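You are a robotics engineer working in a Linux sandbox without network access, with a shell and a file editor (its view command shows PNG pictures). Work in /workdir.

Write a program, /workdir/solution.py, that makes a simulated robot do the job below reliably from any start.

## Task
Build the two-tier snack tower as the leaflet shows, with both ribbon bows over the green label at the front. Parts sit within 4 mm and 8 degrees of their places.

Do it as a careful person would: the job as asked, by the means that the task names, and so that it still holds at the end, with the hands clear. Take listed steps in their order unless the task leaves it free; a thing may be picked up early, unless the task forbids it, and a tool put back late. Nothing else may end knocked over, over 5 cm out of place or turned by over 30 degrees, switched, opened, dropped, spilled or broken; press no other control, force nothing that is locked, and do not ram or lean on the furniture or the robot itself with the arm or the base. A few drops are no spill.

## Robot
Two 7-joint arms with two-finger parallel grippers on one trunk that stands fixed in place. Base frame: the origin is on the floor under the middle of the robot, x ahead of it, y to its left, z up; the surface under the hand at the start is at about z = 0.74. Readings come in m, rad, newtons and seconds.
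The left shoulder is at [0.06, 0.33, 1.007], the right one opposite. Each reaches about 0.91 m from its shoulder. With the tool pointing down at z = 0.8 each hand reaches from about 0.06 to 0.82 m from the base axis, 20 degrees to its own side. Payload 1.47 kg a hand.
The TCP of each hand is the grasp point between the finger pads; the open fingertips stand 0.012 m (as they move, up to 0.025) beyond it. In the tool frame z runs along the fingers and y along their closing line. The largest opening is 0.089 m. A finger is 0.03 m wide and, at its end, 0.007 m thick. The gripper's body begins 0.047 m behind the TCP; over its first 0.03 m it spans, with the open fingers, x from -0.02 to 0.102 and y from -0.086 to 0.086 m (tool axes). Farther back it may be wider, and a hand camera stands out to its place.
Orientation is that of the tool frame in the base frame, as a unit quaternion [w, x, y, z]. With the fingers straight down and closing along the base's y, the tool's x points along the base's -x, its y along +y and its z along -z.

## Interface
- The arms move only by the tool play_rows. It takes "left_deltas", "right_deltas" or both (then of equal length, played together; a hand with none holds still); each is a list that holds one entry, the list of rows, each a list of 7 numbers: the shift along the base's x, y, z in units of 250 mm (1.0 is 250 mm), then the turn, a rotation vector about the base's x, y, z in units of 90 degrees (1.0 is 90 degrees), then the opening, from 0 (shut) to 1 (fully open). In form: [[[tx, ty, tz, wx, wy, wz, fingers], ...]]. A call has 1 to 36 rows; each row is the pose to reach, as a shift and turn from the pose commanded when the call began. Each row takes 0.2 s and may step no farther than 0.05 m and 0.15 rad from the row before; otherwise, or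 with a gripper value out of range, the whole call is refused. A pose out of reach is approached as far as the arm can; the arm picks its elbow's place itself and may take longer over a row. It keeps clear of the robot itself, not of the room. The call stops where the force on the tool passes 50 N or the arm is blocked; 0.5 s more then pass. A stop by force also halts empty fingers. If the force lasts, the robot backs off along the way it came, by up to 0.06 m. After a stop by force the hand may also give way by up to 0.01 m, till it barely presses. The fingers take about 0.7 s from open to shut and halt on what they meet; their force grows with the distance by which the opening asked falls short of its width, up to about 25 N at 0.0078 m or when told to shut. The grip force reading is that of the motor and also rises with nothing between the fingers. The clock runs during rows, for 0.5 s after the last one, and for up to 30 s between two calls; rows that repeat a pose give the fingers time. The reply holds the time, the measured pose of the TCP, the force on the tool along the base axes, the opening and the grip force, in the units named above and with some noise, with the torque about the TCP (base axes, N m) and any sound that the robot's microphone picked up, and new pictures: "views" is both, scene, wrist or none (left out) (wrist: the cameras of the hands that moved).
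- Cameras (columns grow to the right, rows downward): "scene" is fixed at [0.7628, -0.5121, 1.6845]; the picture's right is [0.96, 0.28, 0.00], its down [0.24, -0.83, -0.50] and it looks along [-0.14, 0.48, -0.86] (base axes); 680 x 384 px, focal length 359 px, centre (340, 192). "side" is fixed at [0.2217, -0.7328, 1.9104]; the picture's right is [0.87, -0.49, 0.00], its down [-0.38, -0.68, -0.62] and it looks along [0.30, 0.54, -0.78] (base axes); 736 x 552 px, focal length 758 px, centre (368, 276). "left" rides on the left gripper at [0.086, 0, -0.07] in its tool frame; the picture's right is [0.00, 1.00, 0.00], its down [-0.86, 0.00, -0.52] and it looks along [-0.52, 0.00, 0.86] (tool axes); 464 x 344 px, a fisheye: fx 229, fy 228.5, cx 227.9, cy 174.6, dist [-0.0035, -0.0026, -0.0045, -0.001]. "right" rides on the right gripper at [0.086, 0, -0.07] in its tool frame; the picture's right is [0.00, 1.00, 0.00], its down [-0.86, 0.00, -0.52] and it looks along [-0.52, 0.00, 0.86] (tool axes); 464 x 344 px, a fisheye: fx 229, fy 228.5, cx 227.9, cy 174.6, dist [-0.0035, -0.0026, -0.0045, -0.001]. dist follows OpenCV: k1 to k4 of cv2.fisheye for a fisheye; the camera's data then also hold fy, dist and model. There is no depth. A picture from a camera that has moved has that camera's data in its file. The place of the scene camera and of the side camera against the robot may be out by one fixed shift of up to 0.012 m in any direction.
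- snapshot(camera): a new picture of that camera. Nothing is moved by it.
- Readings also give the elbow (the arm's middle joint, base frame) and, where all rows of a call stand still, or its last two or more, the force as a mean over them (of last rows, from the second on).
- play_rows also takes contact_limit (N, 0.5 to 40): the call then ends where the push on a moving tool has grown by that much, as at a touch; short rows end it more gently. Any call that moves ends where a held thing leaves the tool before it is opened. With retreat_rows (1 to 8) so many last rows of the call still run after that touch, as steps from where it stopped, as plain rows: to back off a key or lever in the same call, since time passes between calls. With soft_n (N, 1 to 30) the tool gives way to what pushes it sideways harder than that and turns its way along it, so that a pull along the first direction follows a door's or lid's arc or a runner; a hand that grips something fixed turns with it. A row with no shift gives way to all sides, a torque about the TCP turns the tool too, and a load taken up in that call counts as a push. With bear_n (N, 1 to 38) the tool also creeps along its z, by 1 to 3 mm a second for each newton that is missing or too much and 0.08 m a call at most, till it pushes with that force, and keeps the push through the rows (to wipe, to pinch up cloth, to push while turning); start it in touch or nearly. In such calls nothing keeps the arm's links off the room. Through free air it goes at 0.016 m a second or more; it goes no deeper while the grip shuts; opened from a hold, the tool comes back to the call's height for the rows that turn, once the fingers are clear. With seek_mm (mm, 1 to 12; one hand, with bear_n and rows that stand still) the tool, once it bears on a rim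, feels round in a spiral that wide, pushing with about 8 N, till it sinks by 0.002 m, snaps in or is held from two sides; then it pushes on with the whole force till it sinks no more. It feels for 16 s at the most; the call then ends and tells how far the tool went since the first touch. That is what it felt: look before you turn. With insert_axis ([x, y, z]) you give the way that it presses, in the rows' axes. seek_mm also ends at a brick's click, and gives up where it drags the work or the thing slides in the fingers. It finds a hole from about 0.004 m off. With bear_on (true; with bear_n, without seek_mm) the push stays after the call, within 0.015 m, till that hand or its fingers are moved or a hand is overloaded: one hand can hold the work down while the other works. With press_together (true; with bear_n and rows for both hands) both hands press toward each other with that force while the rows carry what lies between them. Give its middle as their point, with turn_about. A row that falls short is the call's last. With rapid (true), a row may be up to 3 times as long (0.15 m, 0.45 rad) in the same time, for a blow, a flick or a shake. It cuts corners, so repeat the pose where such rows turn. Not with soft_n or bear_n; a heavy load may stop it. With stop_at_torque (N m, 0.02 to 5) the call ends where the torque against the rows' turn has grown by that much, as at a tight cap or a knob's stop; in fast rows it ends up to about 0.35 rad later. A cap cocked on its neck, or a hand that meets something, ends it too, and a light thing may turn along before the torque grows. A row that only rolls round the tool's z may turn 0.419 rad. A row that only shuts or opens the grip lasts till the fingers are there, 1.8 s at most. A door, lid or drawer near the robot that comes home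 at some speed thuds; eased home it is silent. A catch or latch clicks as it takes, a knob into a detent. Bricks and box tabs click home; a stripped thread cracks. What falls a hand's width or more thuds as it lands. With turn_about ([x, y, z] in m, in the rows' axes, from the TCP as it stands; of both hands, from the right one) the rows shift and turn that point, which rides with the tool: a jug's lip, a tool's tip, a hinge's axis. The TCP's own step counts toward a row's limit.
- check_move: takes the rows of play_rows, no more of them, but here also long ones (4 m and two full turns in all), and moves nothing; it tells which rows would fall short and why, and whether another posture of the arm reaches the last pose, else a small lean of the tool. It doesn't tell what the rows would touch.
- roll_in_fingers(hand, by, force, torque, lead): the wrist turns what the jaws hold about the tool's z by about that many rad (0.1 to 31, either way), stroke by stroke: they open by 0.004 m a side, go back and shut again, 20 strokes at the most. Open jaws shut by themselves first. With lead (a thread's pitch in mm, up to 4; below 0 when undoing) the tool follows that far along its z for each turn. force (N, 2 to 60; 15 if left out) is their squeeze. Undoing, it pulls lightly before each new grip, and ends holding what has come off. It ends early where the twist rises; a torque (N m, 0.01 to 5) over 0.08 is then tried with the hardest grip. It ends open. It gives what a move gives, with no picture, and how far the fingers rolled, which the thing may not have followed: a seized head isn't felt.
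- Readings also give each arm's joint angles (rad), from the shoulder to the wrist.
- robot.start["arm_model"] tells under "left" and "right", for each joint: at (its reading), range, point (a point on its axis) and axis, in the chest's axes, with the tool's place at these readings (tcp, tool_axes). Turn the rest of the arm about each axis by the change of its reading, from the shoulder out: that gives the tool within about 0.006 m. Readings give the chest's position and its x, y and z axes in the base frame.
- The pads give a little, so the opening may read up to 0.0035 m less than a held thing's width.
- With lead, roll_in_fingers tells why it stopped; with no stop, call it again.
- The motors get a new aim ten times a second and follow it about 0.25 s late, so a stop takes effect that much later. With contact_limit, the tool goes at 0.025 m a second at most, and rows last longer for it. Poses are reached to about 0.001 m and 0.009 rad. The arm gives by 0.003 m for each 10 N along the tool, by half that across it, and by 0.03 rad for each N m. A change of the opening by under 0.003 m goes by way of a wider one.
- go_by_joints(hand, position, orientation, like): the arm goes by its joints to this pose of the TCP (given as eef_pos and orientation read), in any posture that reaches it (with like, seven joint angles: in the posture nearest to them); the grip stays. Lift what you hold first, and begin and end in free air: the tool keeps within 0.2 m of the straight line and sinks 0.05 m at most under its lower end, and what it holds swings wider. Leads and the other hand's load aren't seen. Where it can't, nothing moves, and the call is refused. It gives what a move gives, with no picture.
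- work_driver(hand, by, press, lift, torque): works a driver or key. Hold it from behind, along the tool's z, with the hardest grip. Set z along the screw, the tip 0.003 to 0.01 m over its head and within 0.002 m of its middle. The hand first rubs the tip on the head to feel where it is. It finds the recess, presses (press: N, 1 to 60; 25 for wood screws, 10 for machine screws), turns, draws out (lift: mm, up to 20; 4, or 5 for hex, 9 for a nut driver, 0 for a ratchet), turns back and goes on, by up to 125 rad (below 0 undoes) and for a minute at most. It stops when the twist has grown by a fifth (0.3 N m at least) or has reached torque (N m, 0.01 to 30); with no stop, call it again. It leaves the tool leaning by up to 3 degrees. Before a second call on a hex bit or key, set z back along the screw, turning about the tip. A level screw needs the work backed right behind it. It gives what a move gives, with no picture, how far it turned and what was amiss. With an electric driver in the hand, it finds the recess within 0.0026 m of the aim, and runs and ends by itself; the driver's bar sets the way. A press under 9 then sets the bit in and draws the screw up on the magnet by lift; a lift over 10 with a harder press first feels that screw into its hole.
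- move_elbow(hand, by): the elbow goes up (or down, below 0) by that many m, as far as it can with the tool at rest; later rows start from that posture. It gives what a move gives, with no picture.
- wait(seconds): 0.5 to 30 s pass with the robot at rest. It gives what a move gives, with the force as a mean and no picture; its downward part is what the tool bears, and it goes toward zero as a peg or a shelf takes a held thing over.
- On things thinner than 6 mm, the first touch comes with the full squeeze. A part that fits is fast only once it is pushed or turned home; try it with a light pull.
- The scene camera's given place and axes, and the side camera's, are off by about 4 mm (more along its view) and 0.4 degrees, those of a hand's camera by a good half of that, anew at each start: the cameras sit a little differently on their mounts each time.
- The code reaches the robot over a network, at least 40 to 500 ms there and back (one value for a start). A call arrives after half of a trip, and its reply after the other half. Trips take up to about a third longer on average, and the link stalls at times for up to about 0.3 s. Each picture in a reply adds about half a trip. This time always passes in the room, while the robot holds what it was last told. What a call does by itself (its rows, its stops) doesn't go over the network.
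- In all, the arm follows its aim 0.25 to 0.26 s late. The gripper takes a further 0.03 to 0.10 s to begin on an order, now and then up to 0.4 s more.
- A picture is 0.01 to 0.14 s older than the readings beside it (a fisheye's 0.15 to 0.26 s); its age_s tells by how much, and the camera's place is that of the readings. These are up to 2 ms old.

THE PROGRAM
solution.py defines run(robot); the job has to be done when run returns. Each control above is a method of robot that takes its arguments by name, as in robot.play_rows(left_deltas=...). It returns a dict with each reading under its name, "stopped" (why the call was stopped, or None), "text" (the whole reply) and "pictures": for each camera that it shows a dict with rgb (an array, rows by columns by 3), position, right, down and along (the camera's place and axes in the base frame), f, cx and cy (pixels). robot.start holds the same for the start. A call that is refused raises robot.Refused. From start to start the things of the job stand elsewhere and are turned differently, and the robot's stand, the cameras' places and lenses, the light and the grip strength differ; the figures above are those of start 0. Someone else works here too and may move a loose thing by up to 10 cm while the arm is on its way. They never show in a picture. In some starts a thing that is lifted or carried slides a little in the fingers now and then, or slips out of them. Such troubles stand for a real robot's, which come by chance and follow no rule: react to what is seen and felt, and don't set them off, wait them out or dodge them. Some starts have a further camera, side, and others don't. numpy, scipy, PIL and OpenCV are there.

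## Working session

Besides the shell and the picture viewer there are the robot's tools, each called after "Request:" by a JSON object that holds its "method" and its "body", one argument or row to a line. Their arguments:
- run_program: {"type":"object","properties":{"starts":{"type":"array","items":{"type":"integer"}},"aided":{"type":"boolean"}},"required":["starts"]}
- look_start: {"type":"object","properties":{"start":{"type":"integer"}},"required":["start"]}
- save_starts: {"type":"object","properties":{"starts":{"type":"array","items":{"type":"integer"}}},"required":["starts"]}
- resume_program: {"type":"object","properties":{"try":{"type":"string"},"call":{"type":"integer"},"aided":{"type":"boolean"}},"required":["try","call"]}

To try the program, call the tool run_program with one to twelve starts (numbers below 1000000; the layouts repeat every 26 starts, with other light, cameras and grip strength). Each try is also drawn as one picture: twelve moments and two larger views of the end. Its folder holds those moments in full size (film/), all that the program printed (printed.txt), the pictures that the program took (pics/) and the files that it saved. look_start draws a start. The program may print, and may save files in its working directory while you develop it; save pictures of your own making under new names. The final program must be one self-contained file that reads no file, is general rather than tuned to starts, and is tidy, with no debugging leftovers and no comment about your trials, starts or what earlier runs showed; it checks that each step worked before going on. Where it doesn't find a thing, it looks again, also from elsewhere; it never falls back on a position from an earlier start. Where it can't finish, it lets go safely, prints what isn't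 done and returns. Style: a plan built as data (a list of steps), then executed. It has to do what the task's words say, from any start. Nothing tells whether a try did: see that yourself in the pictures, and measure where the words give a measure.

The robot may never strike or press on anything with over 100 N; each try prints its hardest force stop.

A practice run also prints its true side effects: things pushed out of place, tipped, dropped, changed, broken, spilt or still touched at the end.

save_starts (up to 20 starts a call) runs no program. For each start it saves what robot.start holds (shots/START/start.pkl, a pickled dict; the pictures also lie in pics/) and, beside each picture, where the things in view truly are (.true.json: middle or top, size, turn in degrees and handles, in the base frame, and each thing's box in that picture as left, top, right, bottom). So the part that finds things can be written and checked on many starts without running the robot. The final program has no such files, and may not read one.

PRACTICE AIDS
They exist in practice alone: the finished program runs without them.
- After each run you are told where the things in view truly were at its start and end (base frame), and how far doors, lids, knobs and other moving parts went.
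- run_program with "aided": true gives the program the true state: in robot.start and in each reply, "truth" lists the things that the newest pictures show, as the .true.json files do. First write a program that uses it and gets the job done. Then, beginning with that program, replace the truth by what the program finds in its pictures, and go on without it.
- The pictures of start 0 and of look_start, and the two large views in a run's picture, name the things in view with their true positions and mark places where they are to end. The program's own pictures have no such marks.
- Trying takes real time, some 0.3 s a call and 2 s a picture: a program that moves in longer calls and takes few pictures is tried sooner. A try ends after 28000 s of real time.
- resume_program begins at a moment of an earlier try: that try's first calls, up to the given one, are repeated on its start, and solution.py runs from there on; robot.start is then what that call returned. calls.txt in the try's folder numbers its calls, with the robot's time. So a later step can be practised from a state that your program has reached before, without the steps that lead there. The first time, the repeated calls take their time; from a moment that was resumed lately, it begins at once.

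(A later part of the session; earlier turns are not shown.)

```bash
cd /workdir/dev; cat p9_builder.py
```

```text
# ---------------------------------------------------------------- the plan

@dataclass(eq=False)
class Step:
    """A part, what bears it, its place in that thing's frame, and how deep it slides in on its way there."""
    words: str
    shape: Shape
    host: Shape = None
    offset: np.ndarray = None
    depth: float = 0.0


def ring_of(shape, host, radius, top, depth, sides):
    return [Step(f"the {shape.name} at the {side} of the {host.name}", shape, host, pocket(radius, angle, top - depth), depth)
            for side, angle in sides.items()]


SIDES = {"back": 180, "right": 90, "left": 270, "front": 0}
CORNERS = {"back right": 135, "back left": 225, "front right": 45, "front left": 315}
PLAN = [
    Step("the base with its label to the front", BASE),
    Step("the column in the base's middle", COLUMN, BASE, shift(z=BASE_TOP - BASE_POCKET_DEPTH), BASE_POCKET_DEPTH),
    *ring_of(GREEN_PACK, BASE, BASE_POCKET_RING, BASE_TOP, BASE_POCKET_DEPTH, SIDES),
    *ring_of(BROWN_PACK, BASE, BASE_POCKET_RING, BASE_TOP, BASE_POCKET_DEPTH, CORNERS),
    Step("the large hoop round the packs", LARGE_HOOP, BASE, shift(z=BASE_TOP), GREEN_PACK.size[2] - BASE_POCKET_DEPTH),
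    Step("the upper tier on the column", TIER, COLUMN, shift(z=COLUMN.size[2] - TIER_SOCKET_DEPTH), TIER_SOCKET_DEPTH),
    *ring_of(TOFFEE, TIER, TIER_POCKET_RING, TIER_TOP, TIER_POCKET_DEPTH, SIDES),
    Step("the small hoop round the bars", SMALL_HOOP, TIER, shift(z=TIER_TOP), TOFFEE.size[2] - TIER_POCKET_DEPTH),
    Step("the crescent in the post", TOPPER, TIER, shift(z=POST_TOP + PIN_PROUD), PIN_LENGTH - PIN_PROUD),
]

# The hands' cameras survey the table from these places, counted from the mat's middle: x, y, heading, tilt.
SURVEY = {
    "right": [(-0.17, -0.12, 0, 35), (-0.13, -0.36, 20, 35), (0.10, -0.34, 0, 35), (0.06, -0.14, 30, 30)],
    "left": [(-0.17, 0.16, 0, 35), (-0.12, 0.44, 0, 35), (-0.02, 0.27, 0, 25), (0.09, 0.47, 0, 30),
             (0.14, 0.27, 0, 35), (0.08, 0.06, -30, 30)],
}
SURVEY_HEIGHT = 1.06


# ---------------------------------------------------------------- looking about

class Lookout:
    """Moves the hands through free air and keeps the scene up to date."""

    def __init__(self, robot):
        self.link = Link(robot)
        self.hands = [Hand(self.link, side) for side in ("right", "left")]
        self.scene = Scene(PLAN)
        self.planner = Planner(self.scene, self.hands)

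    def other(self, hand):
        return next(other for other in self.hands if other is not hand)

    def airspace(self, hand):
        """What a travelling hand keeps off: all that is known, and the height that any loose thing can have."""
        (near, far), sides = TABLE_SPAN
        unknown = [block((near, far), sides, (0, 0.114))]
        if not self.scene.all(LEAFLET):
            unknown.append(block((0.25, far), (-0.29, 0.29), (0, 0.28)))
        return np.vstack([self.scene.room(), POLE, placed(self.scene.mat, unknown), self.scene.solids(), self.other(hand).solids()[0]])

    def park(self, hand):
        if apart(hand.aim, hand.home)[0] > 0.01:
            hand.travel(hand.home, hand.arm.solve(hand.home)[0][0], self.airspace(hand))

    def go(self, hand, target, joints):
        self.park(self.other(hand))
        hand.travel(target, joints, self.airspace(hand))

    def look(self, hand):
        return hand.look(*self.other(hand).solids()[0])

    def stand_at(self, hand, place, yaw, tilt):
        """Take a hand's camera to about this place; tell whether there was a way."""
        inward = unit((hand.arm.shoulder - place) * [1, 1, 0])
        changes = list(itertools.product((0, 0.03, 0.06, 0.1, 0.15), (0, 0.05), (0, 20, -20), (0, 10, -10, 20)))
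        tools = np.array([pose(place + pull * inward + rise * Z) @ turn(Z, yaw + spin) @ turn(Y, -tilt - lean)
                          @ POINTING_DOWN @ pose(-LENS[:3, 3]) for pull, rise, spin, lean in changes])
        self.park(self.other(hand))
        joints, costs = self.planner.rate(hand, tools, [*fingers(hand.width), *hand.load], self.airspace(hand))
        costs = 0.3 * costs + np.abs(changes) @ [20, 10, 0.03, 0.04]
        for index in np.argsort(costs)[:min(3, np.isfinite(costs).sum())]:
            with contextlib.suppress(Blocked):
                self.go(hand, tools[index], joints[index])
                return True
        return False

    def look_from(self, hand, place, yaw, tilt):
        """A picture from about this place of the camera, in a list that is empty if there is no way there."""
        if not self.stand_at(hand, place, yaw, tilt):
            return []
        if not hand.held and hand.opening < FULL_OPENING:
            hand.glide(opening=FULL_OPENING)
        return [self.look(hand)]

    def sweep(self, offset=(0, 0), spin=0):
        """Pictures of the whole table."""
        return [view for hand in self.hands for x, y, yaw, tilt in SURVEY[hand.side]
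                for view in self.look_from(hand, np.r_[self.scene.mat[:2, 3] + (x, y) + offset, SURVEY_HEIGHT], yaw + spin, tilt)]

    def circle(self, point, distance=0.13):
        """Pictures of a point from three sides."""
        hand = min(self.hands, key=lambda hand: np.linalg.norm(hand.arm.shoulder - point) + bool(hand.held))
        bearing = hand.bearing(point)
        height, views = max(SURVEY_HEIGHT, self.planner.headroom(point) + 0.17), []
        for back, aside, spin in ((0.2, 1, -20), (1, 0, 0), (0.2, -1, 20)):
            place = np.r_[point[:2], height] + turn(Z, bearing)[:3, :3] @ (-back * distance, aside * distance, 0)
            views += self.look_from(hand, place, bearing + spin, 30 + 15 * back)
        return views

    def calibrate(self, views):
        """Learn from the base, seen from three sides, how each camera sits on its hand; tell whether that worked."""
        base = self.scene.search(BASE, views)
        if base is None:
            return False
        for hand in self.hands[::-1]:
            bearing = hand.bearing(base[:3, 3])
            for spin, ahead, tilt in ((-100, 0.05, 10), (0, 0.02, 25), (100, 0.05, 10)):
                place = apply(pose(base[:3, 3] * [1, 1, 0]) @ turn(Z, bearing + spin), (ahead, 0, 1.0))
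                views += self.look_from(hand, place, bearing + spin, tilt)
            own, frame = [view for view in views if view.camera is hand.camera], base
            hand.camera.mount = pose()
            for reach in (8, 3):
                result = fit(BASE, frame, own, reach=reach, mount_spread=(0.003, 0.003, 0.005, 0.005, 0.005, 0.005))
                frame = result.frame
            note("calibrated", hand.side, len(own), frame[:3, 3], heading(frame), result.support, hand.camera.mount[:3, 3])  #dbg
            if result.support < 0.75:
                return False
        return True

    def find_label(self):
        """Look at the base's sides, the likeliest first, until one shows the label."""
        base = self.scene.one(BASE)
        for frame in spun(base.frame, (0, 90, 270, 180)):
            place = apply(frame, (-0.24, 0, 0.27))
            hand = min(self.hands, key=lambda hand: np.linalg.norm(hand.arm.shoulder - place))
            views = self.look_from(hand, place, 0, 30 + 15 * frame[0, 0])
            right, wrong = presence(LABEL, frame, views, self.scene.solids(base))
            note("label", heading(frame), right, wrong)  #dbg
            if right > max(12, 0.5 * wrong):
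                base.frame = frame
                return
        self.scene.things.remove(base)
        raise Trouble("the base's label is not in sight")

    def survey(self):
        """Find the mat, set the cameras right and find all the parts."""
        pictures = self.link.state["pictures"]
        arms = [row for hand in self.hands for row in hand.solids()[0]]
        self.scene.find_mat([View(picture, Camera(), arms) for picture in pictures.values()])
        note("mat", self.scene.mat[:3, 3])  #dbg
        for offset, spin in (((0, 0), 0), ((-0.04, 0.05), -15), ((-0.03, -0.06), 15)):
            views = self.sweep(offset, spin)
            if self.calibrate(views):
                break
        self.scene.find_mat(views)
        self.scene.find_leaflet(views)
        self.scene.complete(views)
        self.refresh()

    def update(self, views):
        self.scene.carried = [hand.held.shape for hand in self.hands if hand.held]
        self.scene.update(views, np.zeros((0, 17)))

    def refresh(self, *points):
        """Look closely at these points, and then all over the table for whatever is still missing."""
        for point in points:
            self.update(self.circle(point))
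        for offset, spin in (((0, 0), 0), ((-0.04, 0.06), -20)):
            if self.scene.missing():
                note("missing", [shape.name for shape in self.scene.missing()])  #dbg
                self.update(self.sweep(offset, spin))


# ---------------------------------------------------------------- building

class Builder(Lookout):
    """Carries out the plan."""

    def __init__(self, robot):
        super().__init__(robot)
        self.suspects = []

    def inspect(self, hand):
        """A picture, after making sure that it shows the things where they are thought to be."""
        view = self.look(hand)
        gone = self.scene.review([view], placed(hand.tool, hand.load))
        if gone:
            self.suspects = [thing.middle for thing in gone if thing.shape is BASE][:1] or [gone[0].middle]
            raise Trouble(f"the {gone[0].shape.name} is not where it was")
        return view

    def track(self, thing, view, hand, spread):
        """Fit a thing anew; tell whether the picture bears it out."""
        result = fit(thing.shape, thing.frame, [view], spread, np.vstack([self.scene.solids(thing), placed(hand.tool, hand.load)]))
        note("track", thing.shape.name, (result.frame - thing.frame)[:3, 3] * 1e3, apart(result.frame, thing.frame)[1], result.support, result.count)  #dbg
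        if result.support > 0.4 and result.count > 12:
            self.scene.move(thing, result.frame)
        return result.support > 0.4

    def measure(self, hand, view):
        """Find how the held part sits in the fingers; tell how far that is from what was thought."""
        shape, tool = hand.held.shape, hand.tool
        pads, expected, others = tool @ shift(z=0.012), tool @ hand.held.frame, self.scene.solids()
        maps = self.scene.maps(shape, [view])
        spread = np.array(HELD_SPREAD) * ((1, 1, 1, 1, 1, 1) if shape in BOXES else (1, 1, 1, 2, 1, 4))
        best = fit(shape, expected, [view], spread, others, pivot=pads)
        slid = [pads @ shift(z=along) @ turn(Y, angle) @ inv(pads) @ expected for along in (0, 0.005, 0.011) for angle in (-7, 0, 7)]
        slid.append(climb(shape, expected, [view], maps, (0.008, 0, 0.006, 0, 0.15, 0), self.scene.rng, 9, tool[:3, :3])[0])
        rival = max((fit(shape, start, [view], 2 * spread, others, pivot=pads) for start in slid), key=lambda result: result.support)
        note("measure", shape.name, best.support, best.count, rival.support, (inv(tool) @ best.frame - hand.held.frame)[:3, 3] * 1e3, apart(best.frame, expected)[1], (inv(tool) @ rival.frame - hand.held.frame)[:3, 3] * 1e3, apart(rival.frame, expected)[1])  #dbg
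        if rival.support > best.support + 0.1:
            best = rival
        if best.support > 0.35:
            hand.held.frame = inv(tool) @ best.frame
        distance, angle = apart(tool @ hand.held.frame, expected)
        return distance + 0.001 * angle

    def fetch(self, pick):
        """Grip a thing after a close look at it, and lift it."""
        hand, thing, grip = pick.route.hand, pick.thing, pick.grip
        self.suspects = [thing.middle]
        note("fetch", hand.side, thing.shape.name, thing.middle, "slant", slant(thing.frame @ grip.frame), grip.width, grip.gap, pick.route.cost)  #dbg
        self.go(hand, pick.route.stops[0], pick.route.joints)
        hand.glide(opening=grip.opening)
        view = self.inspect(hand)
        level = self.scene.at_rest(thing.shape, thing.frame) is not None and thing.shape is not TOPPER
        if not self.track(thing, view, hand, np.array(LEVEL_SPREAD if level else SEATED_SPREAD) * 0.7):
            self.scene.things.remove(thing)
            raise Trouble(f"the {thing.shape.name} looks different from close by")
        pick = self.planner.pick(hand, thing, grip)
        if not pick:
            raise Trouble(f"the {thing.shape.name} cannot be gripped as planned")
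        hand.glide(*pick.route.stops[:2], step=0.02, rest=1)
        if not hand.glide(pick.route.stops[2], step=0.005, contact_limit=3.5):
            hand.glide(pick.route.stops[1])
            raise Trouble(f"the fingers met something at the {thing.shape.name}")
        hand.glide(opening=0)
        note("gripped", hand.width - grip.width, (hand.tool - hand.aim)[:3, 3] * 1e3, apart(hand.tool, hand.aim)[1], hand.read("force"))  #dbg
        if not -0.006 < hand.width - grip.width < (2 * grip.gap - 0.004 if grip.skew else 0.004):
            self.let_go(hand, grip.opening)
            raise Trouble(f"the fingers missed the {thing.shape.name}")
        self.scene.things.remove(thing)
        hand.held = Thing(thing.shape, pose((inv(hand.tool) @ hand.aim)[:3, 3] * [1, 0, 1]) @ inv(grip.frame))
        hand.glide(*pick.lift.stops[1:2], step=0.008)
        if pick.lift.stops[2:]:
            hand.glide(*pick.lift.stops[2:], step=0.02)

    def let_go(self, hand, opening):
        """Open the fingers and draw them back; a held thing stays where it is. Returns that thing."""
        thing = hand.held and Thing(hand.held.shape, hand.tool @ hand.held.frame)
        hand.held = None
        hand.glide(opening=opening)
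        hand.glide(hand.aim @ shift(z=-0.035), step=0.012)
        if thing:
            self.scene.things.append(thing)
        self.rise(hand)
        return thing

    def rise(self, hand):
        """Go up until the gripper and its load are above the things round them."""
        solids, height = [*fingers(hand.width), *hand.load], self.planner.headroom(hand.aim[:3, 3])
        if lowest(placed(hand.aim, solids + HOUSING)) < height - 0.003:
            tops = self.planner.raised(hand, hand.aim, solids, height)
            hand.glide(tops[int(np.isfinite(hand.arm.solve(tops, hand.joints)[1]).argmax())], step=0.02)

    def steer(self, hand, goal, **options):
        """Move the held part to a pose, allowing for how far the tool stands off its aim."""
        return hand.glide(goal @ inv(hand.held.frame) @ inv(hand.tool) @ hand.aim, **options)

    def set_down(self, hand, step):
        """Stand or lay the held thing on a free spot."""
        for _ in range(3):
            route = self.planner.setting_down(hand, hand.held.shape, hand.held.frame, hand.width, step)
            if not route:
                raise Trouble(f"there is no place to put the {hand.held.shape.name} down")
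            goal = route.stops[-1] @ hand.held.frame
            self.suspects = [(goal[:3, 3] + hand.tool[:3, 3]) / 2]
            note("set down", goal[:3, 3], goal[:3, 2], slant(route.stops[-1]))  #dbg
            self.go(hand, route.stops[0], route.joints)
            self.suspects = [goal[:3, 3]]
            if self.measure(hand, self.inspect(hand)) < 0.008:
                break
        self.steer(hand, shift(z=0.012) @ goal, step=0.02, rest=1)
        self.steer(hand, shift(z=-0.008) @ goal, step=0.002, contact_limit=2)
        note("down at", (hand.tool @ hand.held.frame - goal)[:3, 3] * 1e3)  #dbg
        hand.held.frame = inv(hand.tool) @ goal
        thing = self.let_go(hand, hand.width + 2 * RELEASE_GAP + 0.002)
        if self.track(thing, view := self.inspect(hand), hand, LEVEL_SPREAD) and thing.shape in BOXES:
            self.scene.orient(thing, [view])

    def sight(self, hand, step):
        """Take a picture and fit both the held part and what is to bear it; tell how far the part has slid."""
        view = self.inspect(hand)
        base, host = self.scene.one(BASE), self.scene.one(step.host)
        self.track(base, view, hand, np.array(LEVEL_SPREAD) * 0.5)
        if host is not base:
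            self.track(host, view, hand, np.array(SEATED_SPREAD) * 0.5)
        return self.measure(hand, view)

    def align(self, hand, step):
        """Bring the held part above its place; tell whether its hold allows that."""
        if step.shape is TIER:
            point = self.scene.place(step)[:3, 3]
            self.suspects = [point]
            if self.stand_at(hand, point + 0.22 * Z, hand.bearing(point), 0):
                self.sight(hand, step)
        for _ in range(4):
            way = self.planner.installing(hand, hand.held.frame, hand.width, step)
            if not way:
                return False
            route, hand.held.frame = way[0], hand.held.frame @ way[1]
            self.suspects = [(route.stops[0][:3, 3] + hand.tool[:3, 3]) / 2]
            self.go(hand, route.stops[0], route.joints)
            self.suspects = [self.scene.place(step)[:3, 3]]
            if self.sight(hand, step) < 0.006:
                return True
        return False

    def insert(self, hand, step):
        """Lower the held part into its place, looking again whenever it meets the rim; tell whether it went in."""
        self.steer(hand, shift(z=step.depth + 0.005) @ self.scene.place(step), step=0.015, rest=1)
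        for nudge in ((0, 0), (0, 0), (0, 0), *circle(0.0013, 4), *circle(0.0022, 6)):
            if not any(nudge):
                self.sight(hand, step)
            goal = shift(*nudge) @ self.scene.place(step)
            height = min((hand.tool @ hand.held.frame - goal)[2, 3], step.depth + 0.004)
            note("off", (hand.tool @ hand.held.frame - goal)[:3, 3] * 1e3, apart(hand.tool @ hand.held.frame, goal)[1])  #dbg
            self.steer(hand, shift(z=height) @ goal, rest=1)
            note("now", (hand.tool @ hand.held.frame - goal)[:3, 3] * 1e3, apart(hand.tool @ hand.held.frame, goal)[1])  #dbg
            self.steer(hand, shift(z=-0.002) @ goal, step=0.0025, contact_limit=3)
            gap = (hand.tool @ hand.held.frame - goal)[2, 3]
            note("INSERT", step.words, (hand.tool @ hand.held.frame - goal)[:3, 3] * 1e3, apart(hand.tool @ hand.held.frame, goal)[1], hand.read("force"))  #dbg
            if gap < 0.004:
                return True
            hand.glide(shift(z=0.004) @ hand.aim)
        self.rise(hand)
        return False

    def install(self, hand, step):
        """Put the held part in its place and check it there; tell whether it left the hand."""
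        if not (self.align(hand, step) and self.insert(hand, step)):
            return False
        hand.held.frame = inv(hand.tool) @ self.scene.place(step)
        thing = self.let_go(hand, hand.width + 2 * RELEASE_GAP)
        self.scene.recognise()
        view = self.inspect(hand)
        self.track(self.scene.one(BASE), view, hand, np.array(LEVEL_SPREAD) * 0.5)
        seen = self.track(thing, view, hand, SEATED_SPREAD)
        thing.step = None
        self.scene.recognise()
        if not seen or thing.step is not step:
            self.scene.things.remove(thing)
            raise Trouble(f"{step.words} does not sit right")
        return True

    def turn_base(self):
        """Turn the base's label to the front, and draw the base a little into reach where that helps."""
        self.find_label()
        goal = self.planner.base_goal()
        for strokes in range(5):
            distance, angle = apart(self.scene.one(BASE).frame, goal)
            if distance < 0.012 and angle < 5:
                return strokes and self.find_label()
            pick, stops = self.planner.base_move(goal)
            hand = pick.route.hand
            self.fetch(pick)
            hand.glide(*stops[1:], step=0.01, rest=1)
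            hand.glide(shift(z=-0.016) @ hand.aim, step=0.003, contact_limit=6)
            frame = hand.tool @ hand.held.frame
            hand.held.frame = inv(hand.tool) @ shift(*frame[:2, 3], MAT_TOP) @ turn(Z, heading(frame))
            base = self.let_go(hand, pick.grip.opening)
            self.suspects = [base.middle]
            self.track(base, self.inspect(hand), hand, LEVEL_SPREAD)

    def advance(self, step):
        """One pick and one placing on the way to a step's end."""
        if step.shape is BASE:
            return self.turn_base()
        if self.scene.place(step) is None:
            raise Trouble(f"the {step.host.name} is not in its place")
        if not any(hand.held for hand in self.hands):
            self.fetch(self.planner.next_pick(step))
        hand = next(hand for hand in self.hands if hand.held)
        if hand.held.shape is not step.shape or not self.install(hand, step):
            self.set_down(hand, step)

    def recover(self):
        """After trouble: get the hands up and see how things stand now."""
        with contextlib.suppress(Trouble):
            for hand in self.hands:
                self.rise(hand)
            points, self.suspects = self.suspects, []
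            self.refresh(*points)

    def build(self):
        """Work through the plan, always at its first open step; tell which steps are left."""
        self.survey()
        pending, tries = PLAN[:1], collections.Counter()
        while steps := pending + self.scene.open_steps():
            step = steps[0]
            tries[step] += 1
            if tries[step] > 9:
                break
            note("STEP", step.words, self.link.state["clock"])  #dbg
            try:
                self.advance(step)
                pending = []
            except Trouble as trouble:
                print(f"Trouble with {step.words}: {trouble}.")
                self.recover()
        return steps

    def withdraw(self):
        """Put down what is still held and take the hands away."""
        for hand in self.hands:
            with contextlib.suppress(Trouble):
                if hand.held:
                    self.set_down(hand, None)
            with contextlib.suppress(Trouble):
                self.rise(hand)
                self.park(hand)


def run(robot):
    robot = Recorder(robot)  #dbg
    builder = Builder(robot)
    Recorder.builder = builder  #dbg
    left = builder.build()
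    builder.withdraw()
    for step in left:
        print(f"Not done: {step.words}.")
    if not left:
        print("The tower is built.")
    audit(builder)  #dbg
```

```bash
cd /workdir/dev; cat tools/ed.py tools/rec.py tools/fake.py tools/runfake.sh tools/scenetest.py tools/runscene.sh; ls /workdir /workdir/runs
```

```text
def sub(f,a,b):
    f='/workdir/dev/'+[x for x in __import__('os').listdir('/workdir/dev') if x.startswith(f) and x.endswith('.py')][0]
    s=open(f).read(); assert s.count(a)==1,(f,s.count(a),a[:80]); open(f,'w').write(s.replace(a,b))
def cut(f,a,b,new):
    "replace from the start of a up to (not including) b"
    f='/workdir/dev/'+[x for x in __import__('os').listdir('/workdir/dev') if x.startswith(f) and x.endswith('.py')][0]
    s=open(f).read(); assert s.count(a)==1,(f,s.count(a),a[:80]); i=s.index(a); j=s.index(b,i+1) if b else len(s); open(f,'w').write(s[:i]+new+s[j:])
import sys; sys.path.insert(0,'/workdir/dev')
from env import *
import env
def rdir(run): return glob.glob(f'/workdir/runs/{run}*')[0] if not os.path.isdir(f'/workdir/runs/{run}') else f'/workdir/runs/{run}'
def records(run):
    out=[]
    with open(rdir(run)+'/record.pkl','rb') as f:
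        while True:
            try: out.append(pickle.load(f))
            except Exception: return out
def decode(r):
    r=dict(r)
    if r.get('pictures'): r['pictures']={k:{**p,'rgb':cv2.imdecode(p['rgb'],1)} for k,p in r['pictures'].items()}
    return r
class Stop(BaseException): pass
class Replay:
    class Refused(Exception): pass
    def __init__(s,R,until=10**9): s.R=R; s.k=0; s.until=until; s.start=decode(R[0][2])
    def __getattr__(s,name):
        def call(**a):
            s.k+=1
            if s.k>=len(s.R) or s.k>s.until or s.R[s.k][0]!=name: raise Stop(f'{s.k} {name}')
            r=s.R[s.k][2]
            if 'refused' in r: raise s.Refused(r['refused'])
            return decode(r)
        return call
def moment(R,k,cams=None):
    "builder with the state at call k, its hand and view"
    r=decode(R[k][2]); st=r['_state']; Recorder.count=k
    class Rb: start={**decode(R[0][2]),**r}
    b=Builder(Rb); b.scene.mat=st['mat']; b.scene.things=[Thing(SHAPES[n],f,PLAN[i] if i else None) for n,f,i in st['things']]
    for h in b.hands:
        m,held=st['hands'][h.side]; h.camera.mount=m; h.held=held and Thing(SHAPES[held[0]],held[1]); h.opening=h.width
    side=[x for x in r['pictures'] if x in('left','right')][0]; h=[x for x in b.hands if x.side==side][0]
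    if cams is not None: h.camera.mat,h.camera.wood=cams.get(side,(h.camera.mat,h.camera.wood))
    v=View(r['pictures'][side],h.camera,[*placed(h.tool,HOUSING[:2]+fingers(h.width)),*b.other(h).solids()[0]])
    if cams is not None: cams[side]=(h.camera.mat,h.camera.wood)
    return b,h,v
def shots(R): return [k for k,x in enumerate(R) if '_state' in x[2] and set(x[2]['pictures'])&{'left','right'}]
def overlay(b,h,v,k=2):
    items=[(t.shape,t.frame) for t in b.scene.things]+([(h.held.shape,h.tool@h.held.frame)] if h.held else [])
    im=cv2.resize(v.image,None,fx=k,fy=k,interpolation=cv2.INTER_CUBIC)
    for i,(sh,f) in enumerate(items):
        oth=np.vstack([np.zeros((0,17))]+[placed(g,s2.solids) for j,(s2,g) in enumerate(items) if j!=i])
        e=visible_edges(sh,f,v,oth)
        if len(e):
            for q in (v.project(apply(f,e[:,:3]))+.5)*k-.5: cv2.circle(im,tuple((q*4).round().astype(int).tolist()),4,(255,0,255),-1,cv2.LINE_AA,2)
    return im
def show(run,ks,k=1.5,labels=True,cols=2):
    R=records(run); S=shots(R); ims=[]
    for c in ks:
        c=max(x for x in S if x<=c); b,h,v=moment(R,c); im=overlay(b,h,v,k); cv2.putText(im,str(c),(5,20),0,.7,(255,255,255),2); ims.append(im)
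        if labels: ims.append(cv2.resize(PAL[v.labels],None,fx=k,fy=k,interpolation=cv2.INTER_NEAREST))
    sheet(ims,cols)
if __name__=='__main__':
    if sys.argv[1]=='redo':
        R=records(sys.argv[2]); os.chdir(rdir(sys.argv[2]))
        try: run(Replay(R))
        except Stop as e: print('stop',e)
    else: show(sys.argv[1],[int(a) for a in sys.argv[2:] if a!='-n'],labels='-n' not in sys.argv)
"""Planner test: kinematic stand-in robot, perception replaced by the truth."""
import sys,time,traceback; sys.path.insert(0,'/workdir/dev')
from env import *
import env
def layout(s):
    r=room_of(s)
    hp=[t for t in truth_of(s) if 'hoop' in t['name']][0]['centre']; r=np.array([hp[0]+.04-.004,hp[1]+.33,0])
    st=start_of(s); V=[View(P(p),Camera()) for k,p in st['pictures'].items() if k in('scene','side')]
    out=[Thing(sh,f) for sh,f in true_frames(s,V)]
    for t in out:
        if t.frame[2,2]<.7 and (t.frame[:3,2]*[1,1,0])@(t.middle-r)<0: t.frame=t.frame@shift(z=t.shape.size[2])@turn(X,180)
    b=[t for t in truth_of(s) if 'base' in t['name']][0]
    out.append(Thing(BASE,shift(*b['centre'][:2],MAT_TOP)@turn(Z,b['yaw']+90)))
    M=pose(r)
    out+=[Thing(TIER,M@shift(.074,-.19,MAT_TOP)),Thing(LARGE_HOOP,M@shift(-.026,-.33,MAT_TOP)),Thing(SMALL_HOOP,M@shift(-.021,-.33,MAT_TOP)),
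          Thing(TOPPER,M@shift(.119,-.343,.786)),Thing(STAND,M@shift(.119,-.343,MAT_TOP)),Thing(LEAFLET,M@shift(.18,pickle.load(open("/workdir/dev/tools/leaf.pkl","rb"))[s],TABLE))]
    return M@shift(z=TABLE),out
class Fake:
    class Refused(Exception): pass
    def __init__(s,st):
        s.start=dict(st); s.st={k:v for k,v in st.items() if k!='pictures'}; s.arm={h:Arm(st,h) for h in('left','right')}; s.w=0.03; s.st['stopped']=None; s.floor=None
    def put(s,h,T,q):
        s.st={**s.st,f'{h}_eef_pos':T[:3,3],f'{h}_orientation':np.roll(Rotation.from_matrix(T[:3,:3]).as_quat(),1),f'{h}_joint angles':q}
    def go_by_joints(s,hand,position,orientation,like):
        s.st['clock']+=1+np.abs(np.array(like)-s.st[f'{hand}_joint angles']).max()
        s.put(hand,pose(position,Rotation.from_quat(np.roll(orientation,-1)).as_matrix()),np.array(like)); return s.st
    def play_rows(s,**a):
        h='left' if 'left_deltas' in a else 'right'; T0=tool_of(s.st,h); rows=np.array(a[f'{h}_deltas'][0]); s.st['clock']+=.5+.2*len(rows)
        for r in rows:
            if not np.any(r[:6]): continue
            T=pose(T0[:3,3]+r[:3]*.25,Rotation.from_rotvec(r[3:6]*np.pi/2).as_matrix()@T0[:3,:3])
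            (q,),(c,)=s.arm[h].solve(T,s.st[f'{h}_joint angles'])
            if not np.isfinite(c): print('   UNREACHED',h,T[:3,3]); break
            s.put(h,T,q)
        s.st={**s.st,f'{h}_gripper_width':rows[-1,6]*.089 or s.w}; return s.st
    def snapshot(s,**a): return s.st
class B(Builder):
    def survey(s): s.scene.mat,s.scene.things=layout(s.n)
    def look(s,hand): return None
    def inspect(s,hand): return None
    def track(s,*a): return True
    def measure(s,*a): return 0
    def find_label(s):
        frame=s.scene.one(BASE).frame; place=apply(frame,(-.24,0,.27))
        if not s.look_from(min(s.hands,key=lambda h:np.linalg.norm(h.arm.shoulder-place)),place,0,30+15*frame[0,0]): print('   NOLABELVIEW')
    def refresh(s,*p): pass
    def fetch(s,pick): s.link.robot.w=pick.grip.width; s.picks+=1; return super().fetch(pick)
Scene.orient=lambda *a:None
if __name__=='__main__':
    quiet='-q' in sys.argv
    if quiet:
        def note_(*a):
            if a[0] in('short','refused'): note(*a)
        env.note=note_
    for n in [int(a) for a in sys.argv[1:] if a!='-q']:
        t0=time.process_time(); b=B(Fake(start_of(n))); b.n=n; b.picks=0
        try: left=b.build(); b.withdraw()
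        except Exception: traceback.print_exc(); left=['crash']
        print(f'== {n}: left {len(left)} picks {b.picks} cpu {time.process_time()-t0:.0f} clock {b.link.state["clock"]:.0f}',flush=True)
export OMP_NUM_THREADS=1 OPENBLAS_NUM_THREADS=1; T=/workdir/dev/tools/fake.py; (timeout 560 python3 $T -q $(seq 0 2 25) > /tmp/o1 2>&1 &  timeout 560 python3 $T -q $(seq 1 2 25) > /tmp/o2 2>&1; wait); cat /tmp/o1 /tmp/o2 | awk '/^==/{print; n=0; next} /Not done/{next} {if(n++<3) print substr($0,1,150)}'
import sys,time; sys.path.insert(0,'/workdir/dev')
from env import *
for s in map(int,sys.argv[1:]):
    V=views_of(s); calibrate(s,V); r=room_of(s); S=Scene(PLAN); t0=time.time()
    S.find_mat(V); print(s,'mat',S.mat[:3,3]-r,heading(S.mat))
    S.find_leaflet(V); S.complete(V)
    print('time',time.time()-t0,[x.name for x in S.missing()])
    for th in S.all(*HOOPS,TOPPER,TIER,BASE,LEAFLET): print('  ',th.shape.name,th.frame[:3,3]-r,round(heading(th.frame),1),th.frame[:3,2])
    for t in truth_of(s):
        if t['name'][:3] in KIND:
            sh=KIND[t['name'][:3]]
            if not S.all(sh): continue
            th=min(S.all(sh),key=lambda x:np.linalg.norm(x.middle-t['centre']))
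            e=(th.middle-t['centre'])*1e3
            if t['tilt'] or np.abs(e).max()>1.8 or th.frame[2,2]<0: print(f"  {t['name'][:4]} err {(th.middle-t['centre'])*1e3} tilt {t['tilt']} {np.degrees(np.arccos(th.frame[2,2].clip(-1,1))):.0f} top {th.frame[:2,2].round(1)} at {t['centre'][:2]}")
    pickle.dump([(t.shape.name,t.frame) for t in S.things],open(f'/tmp/scene{s}.pkl','wb'))
export OMP_NUM_THREADS=1 OPENBLAS_NUM_THREADS=1; T=/workdir/dev/tools/scenetest.py; (python3 $T 4 22 3 5 > /tmp/o1 &  python3 $T 9 13 14 16 23 > /tmp/o2; wait); cat /tmp/o1 /tmp/o2 | awk '/search/{ if ($(NF-1)<0.72 || $NF<0.55 || /cresc/) print; next} /leaflet/{next} {print}'
/workdir:
dev
pics
runs
shots
solution.py
start0

/workdir/runs:
003_start19
004_start0
005_start1
006_start0
006_start19
006_start24
007_start22
007_start4
008_start0
008_start13
008_start14
008_start16
008_start23
008_start3
008_start5
008_start9
009_start0
009_start7
010_start0
010_start25
010_start7
011_start25
012_start0
012_start5
013_start0
```

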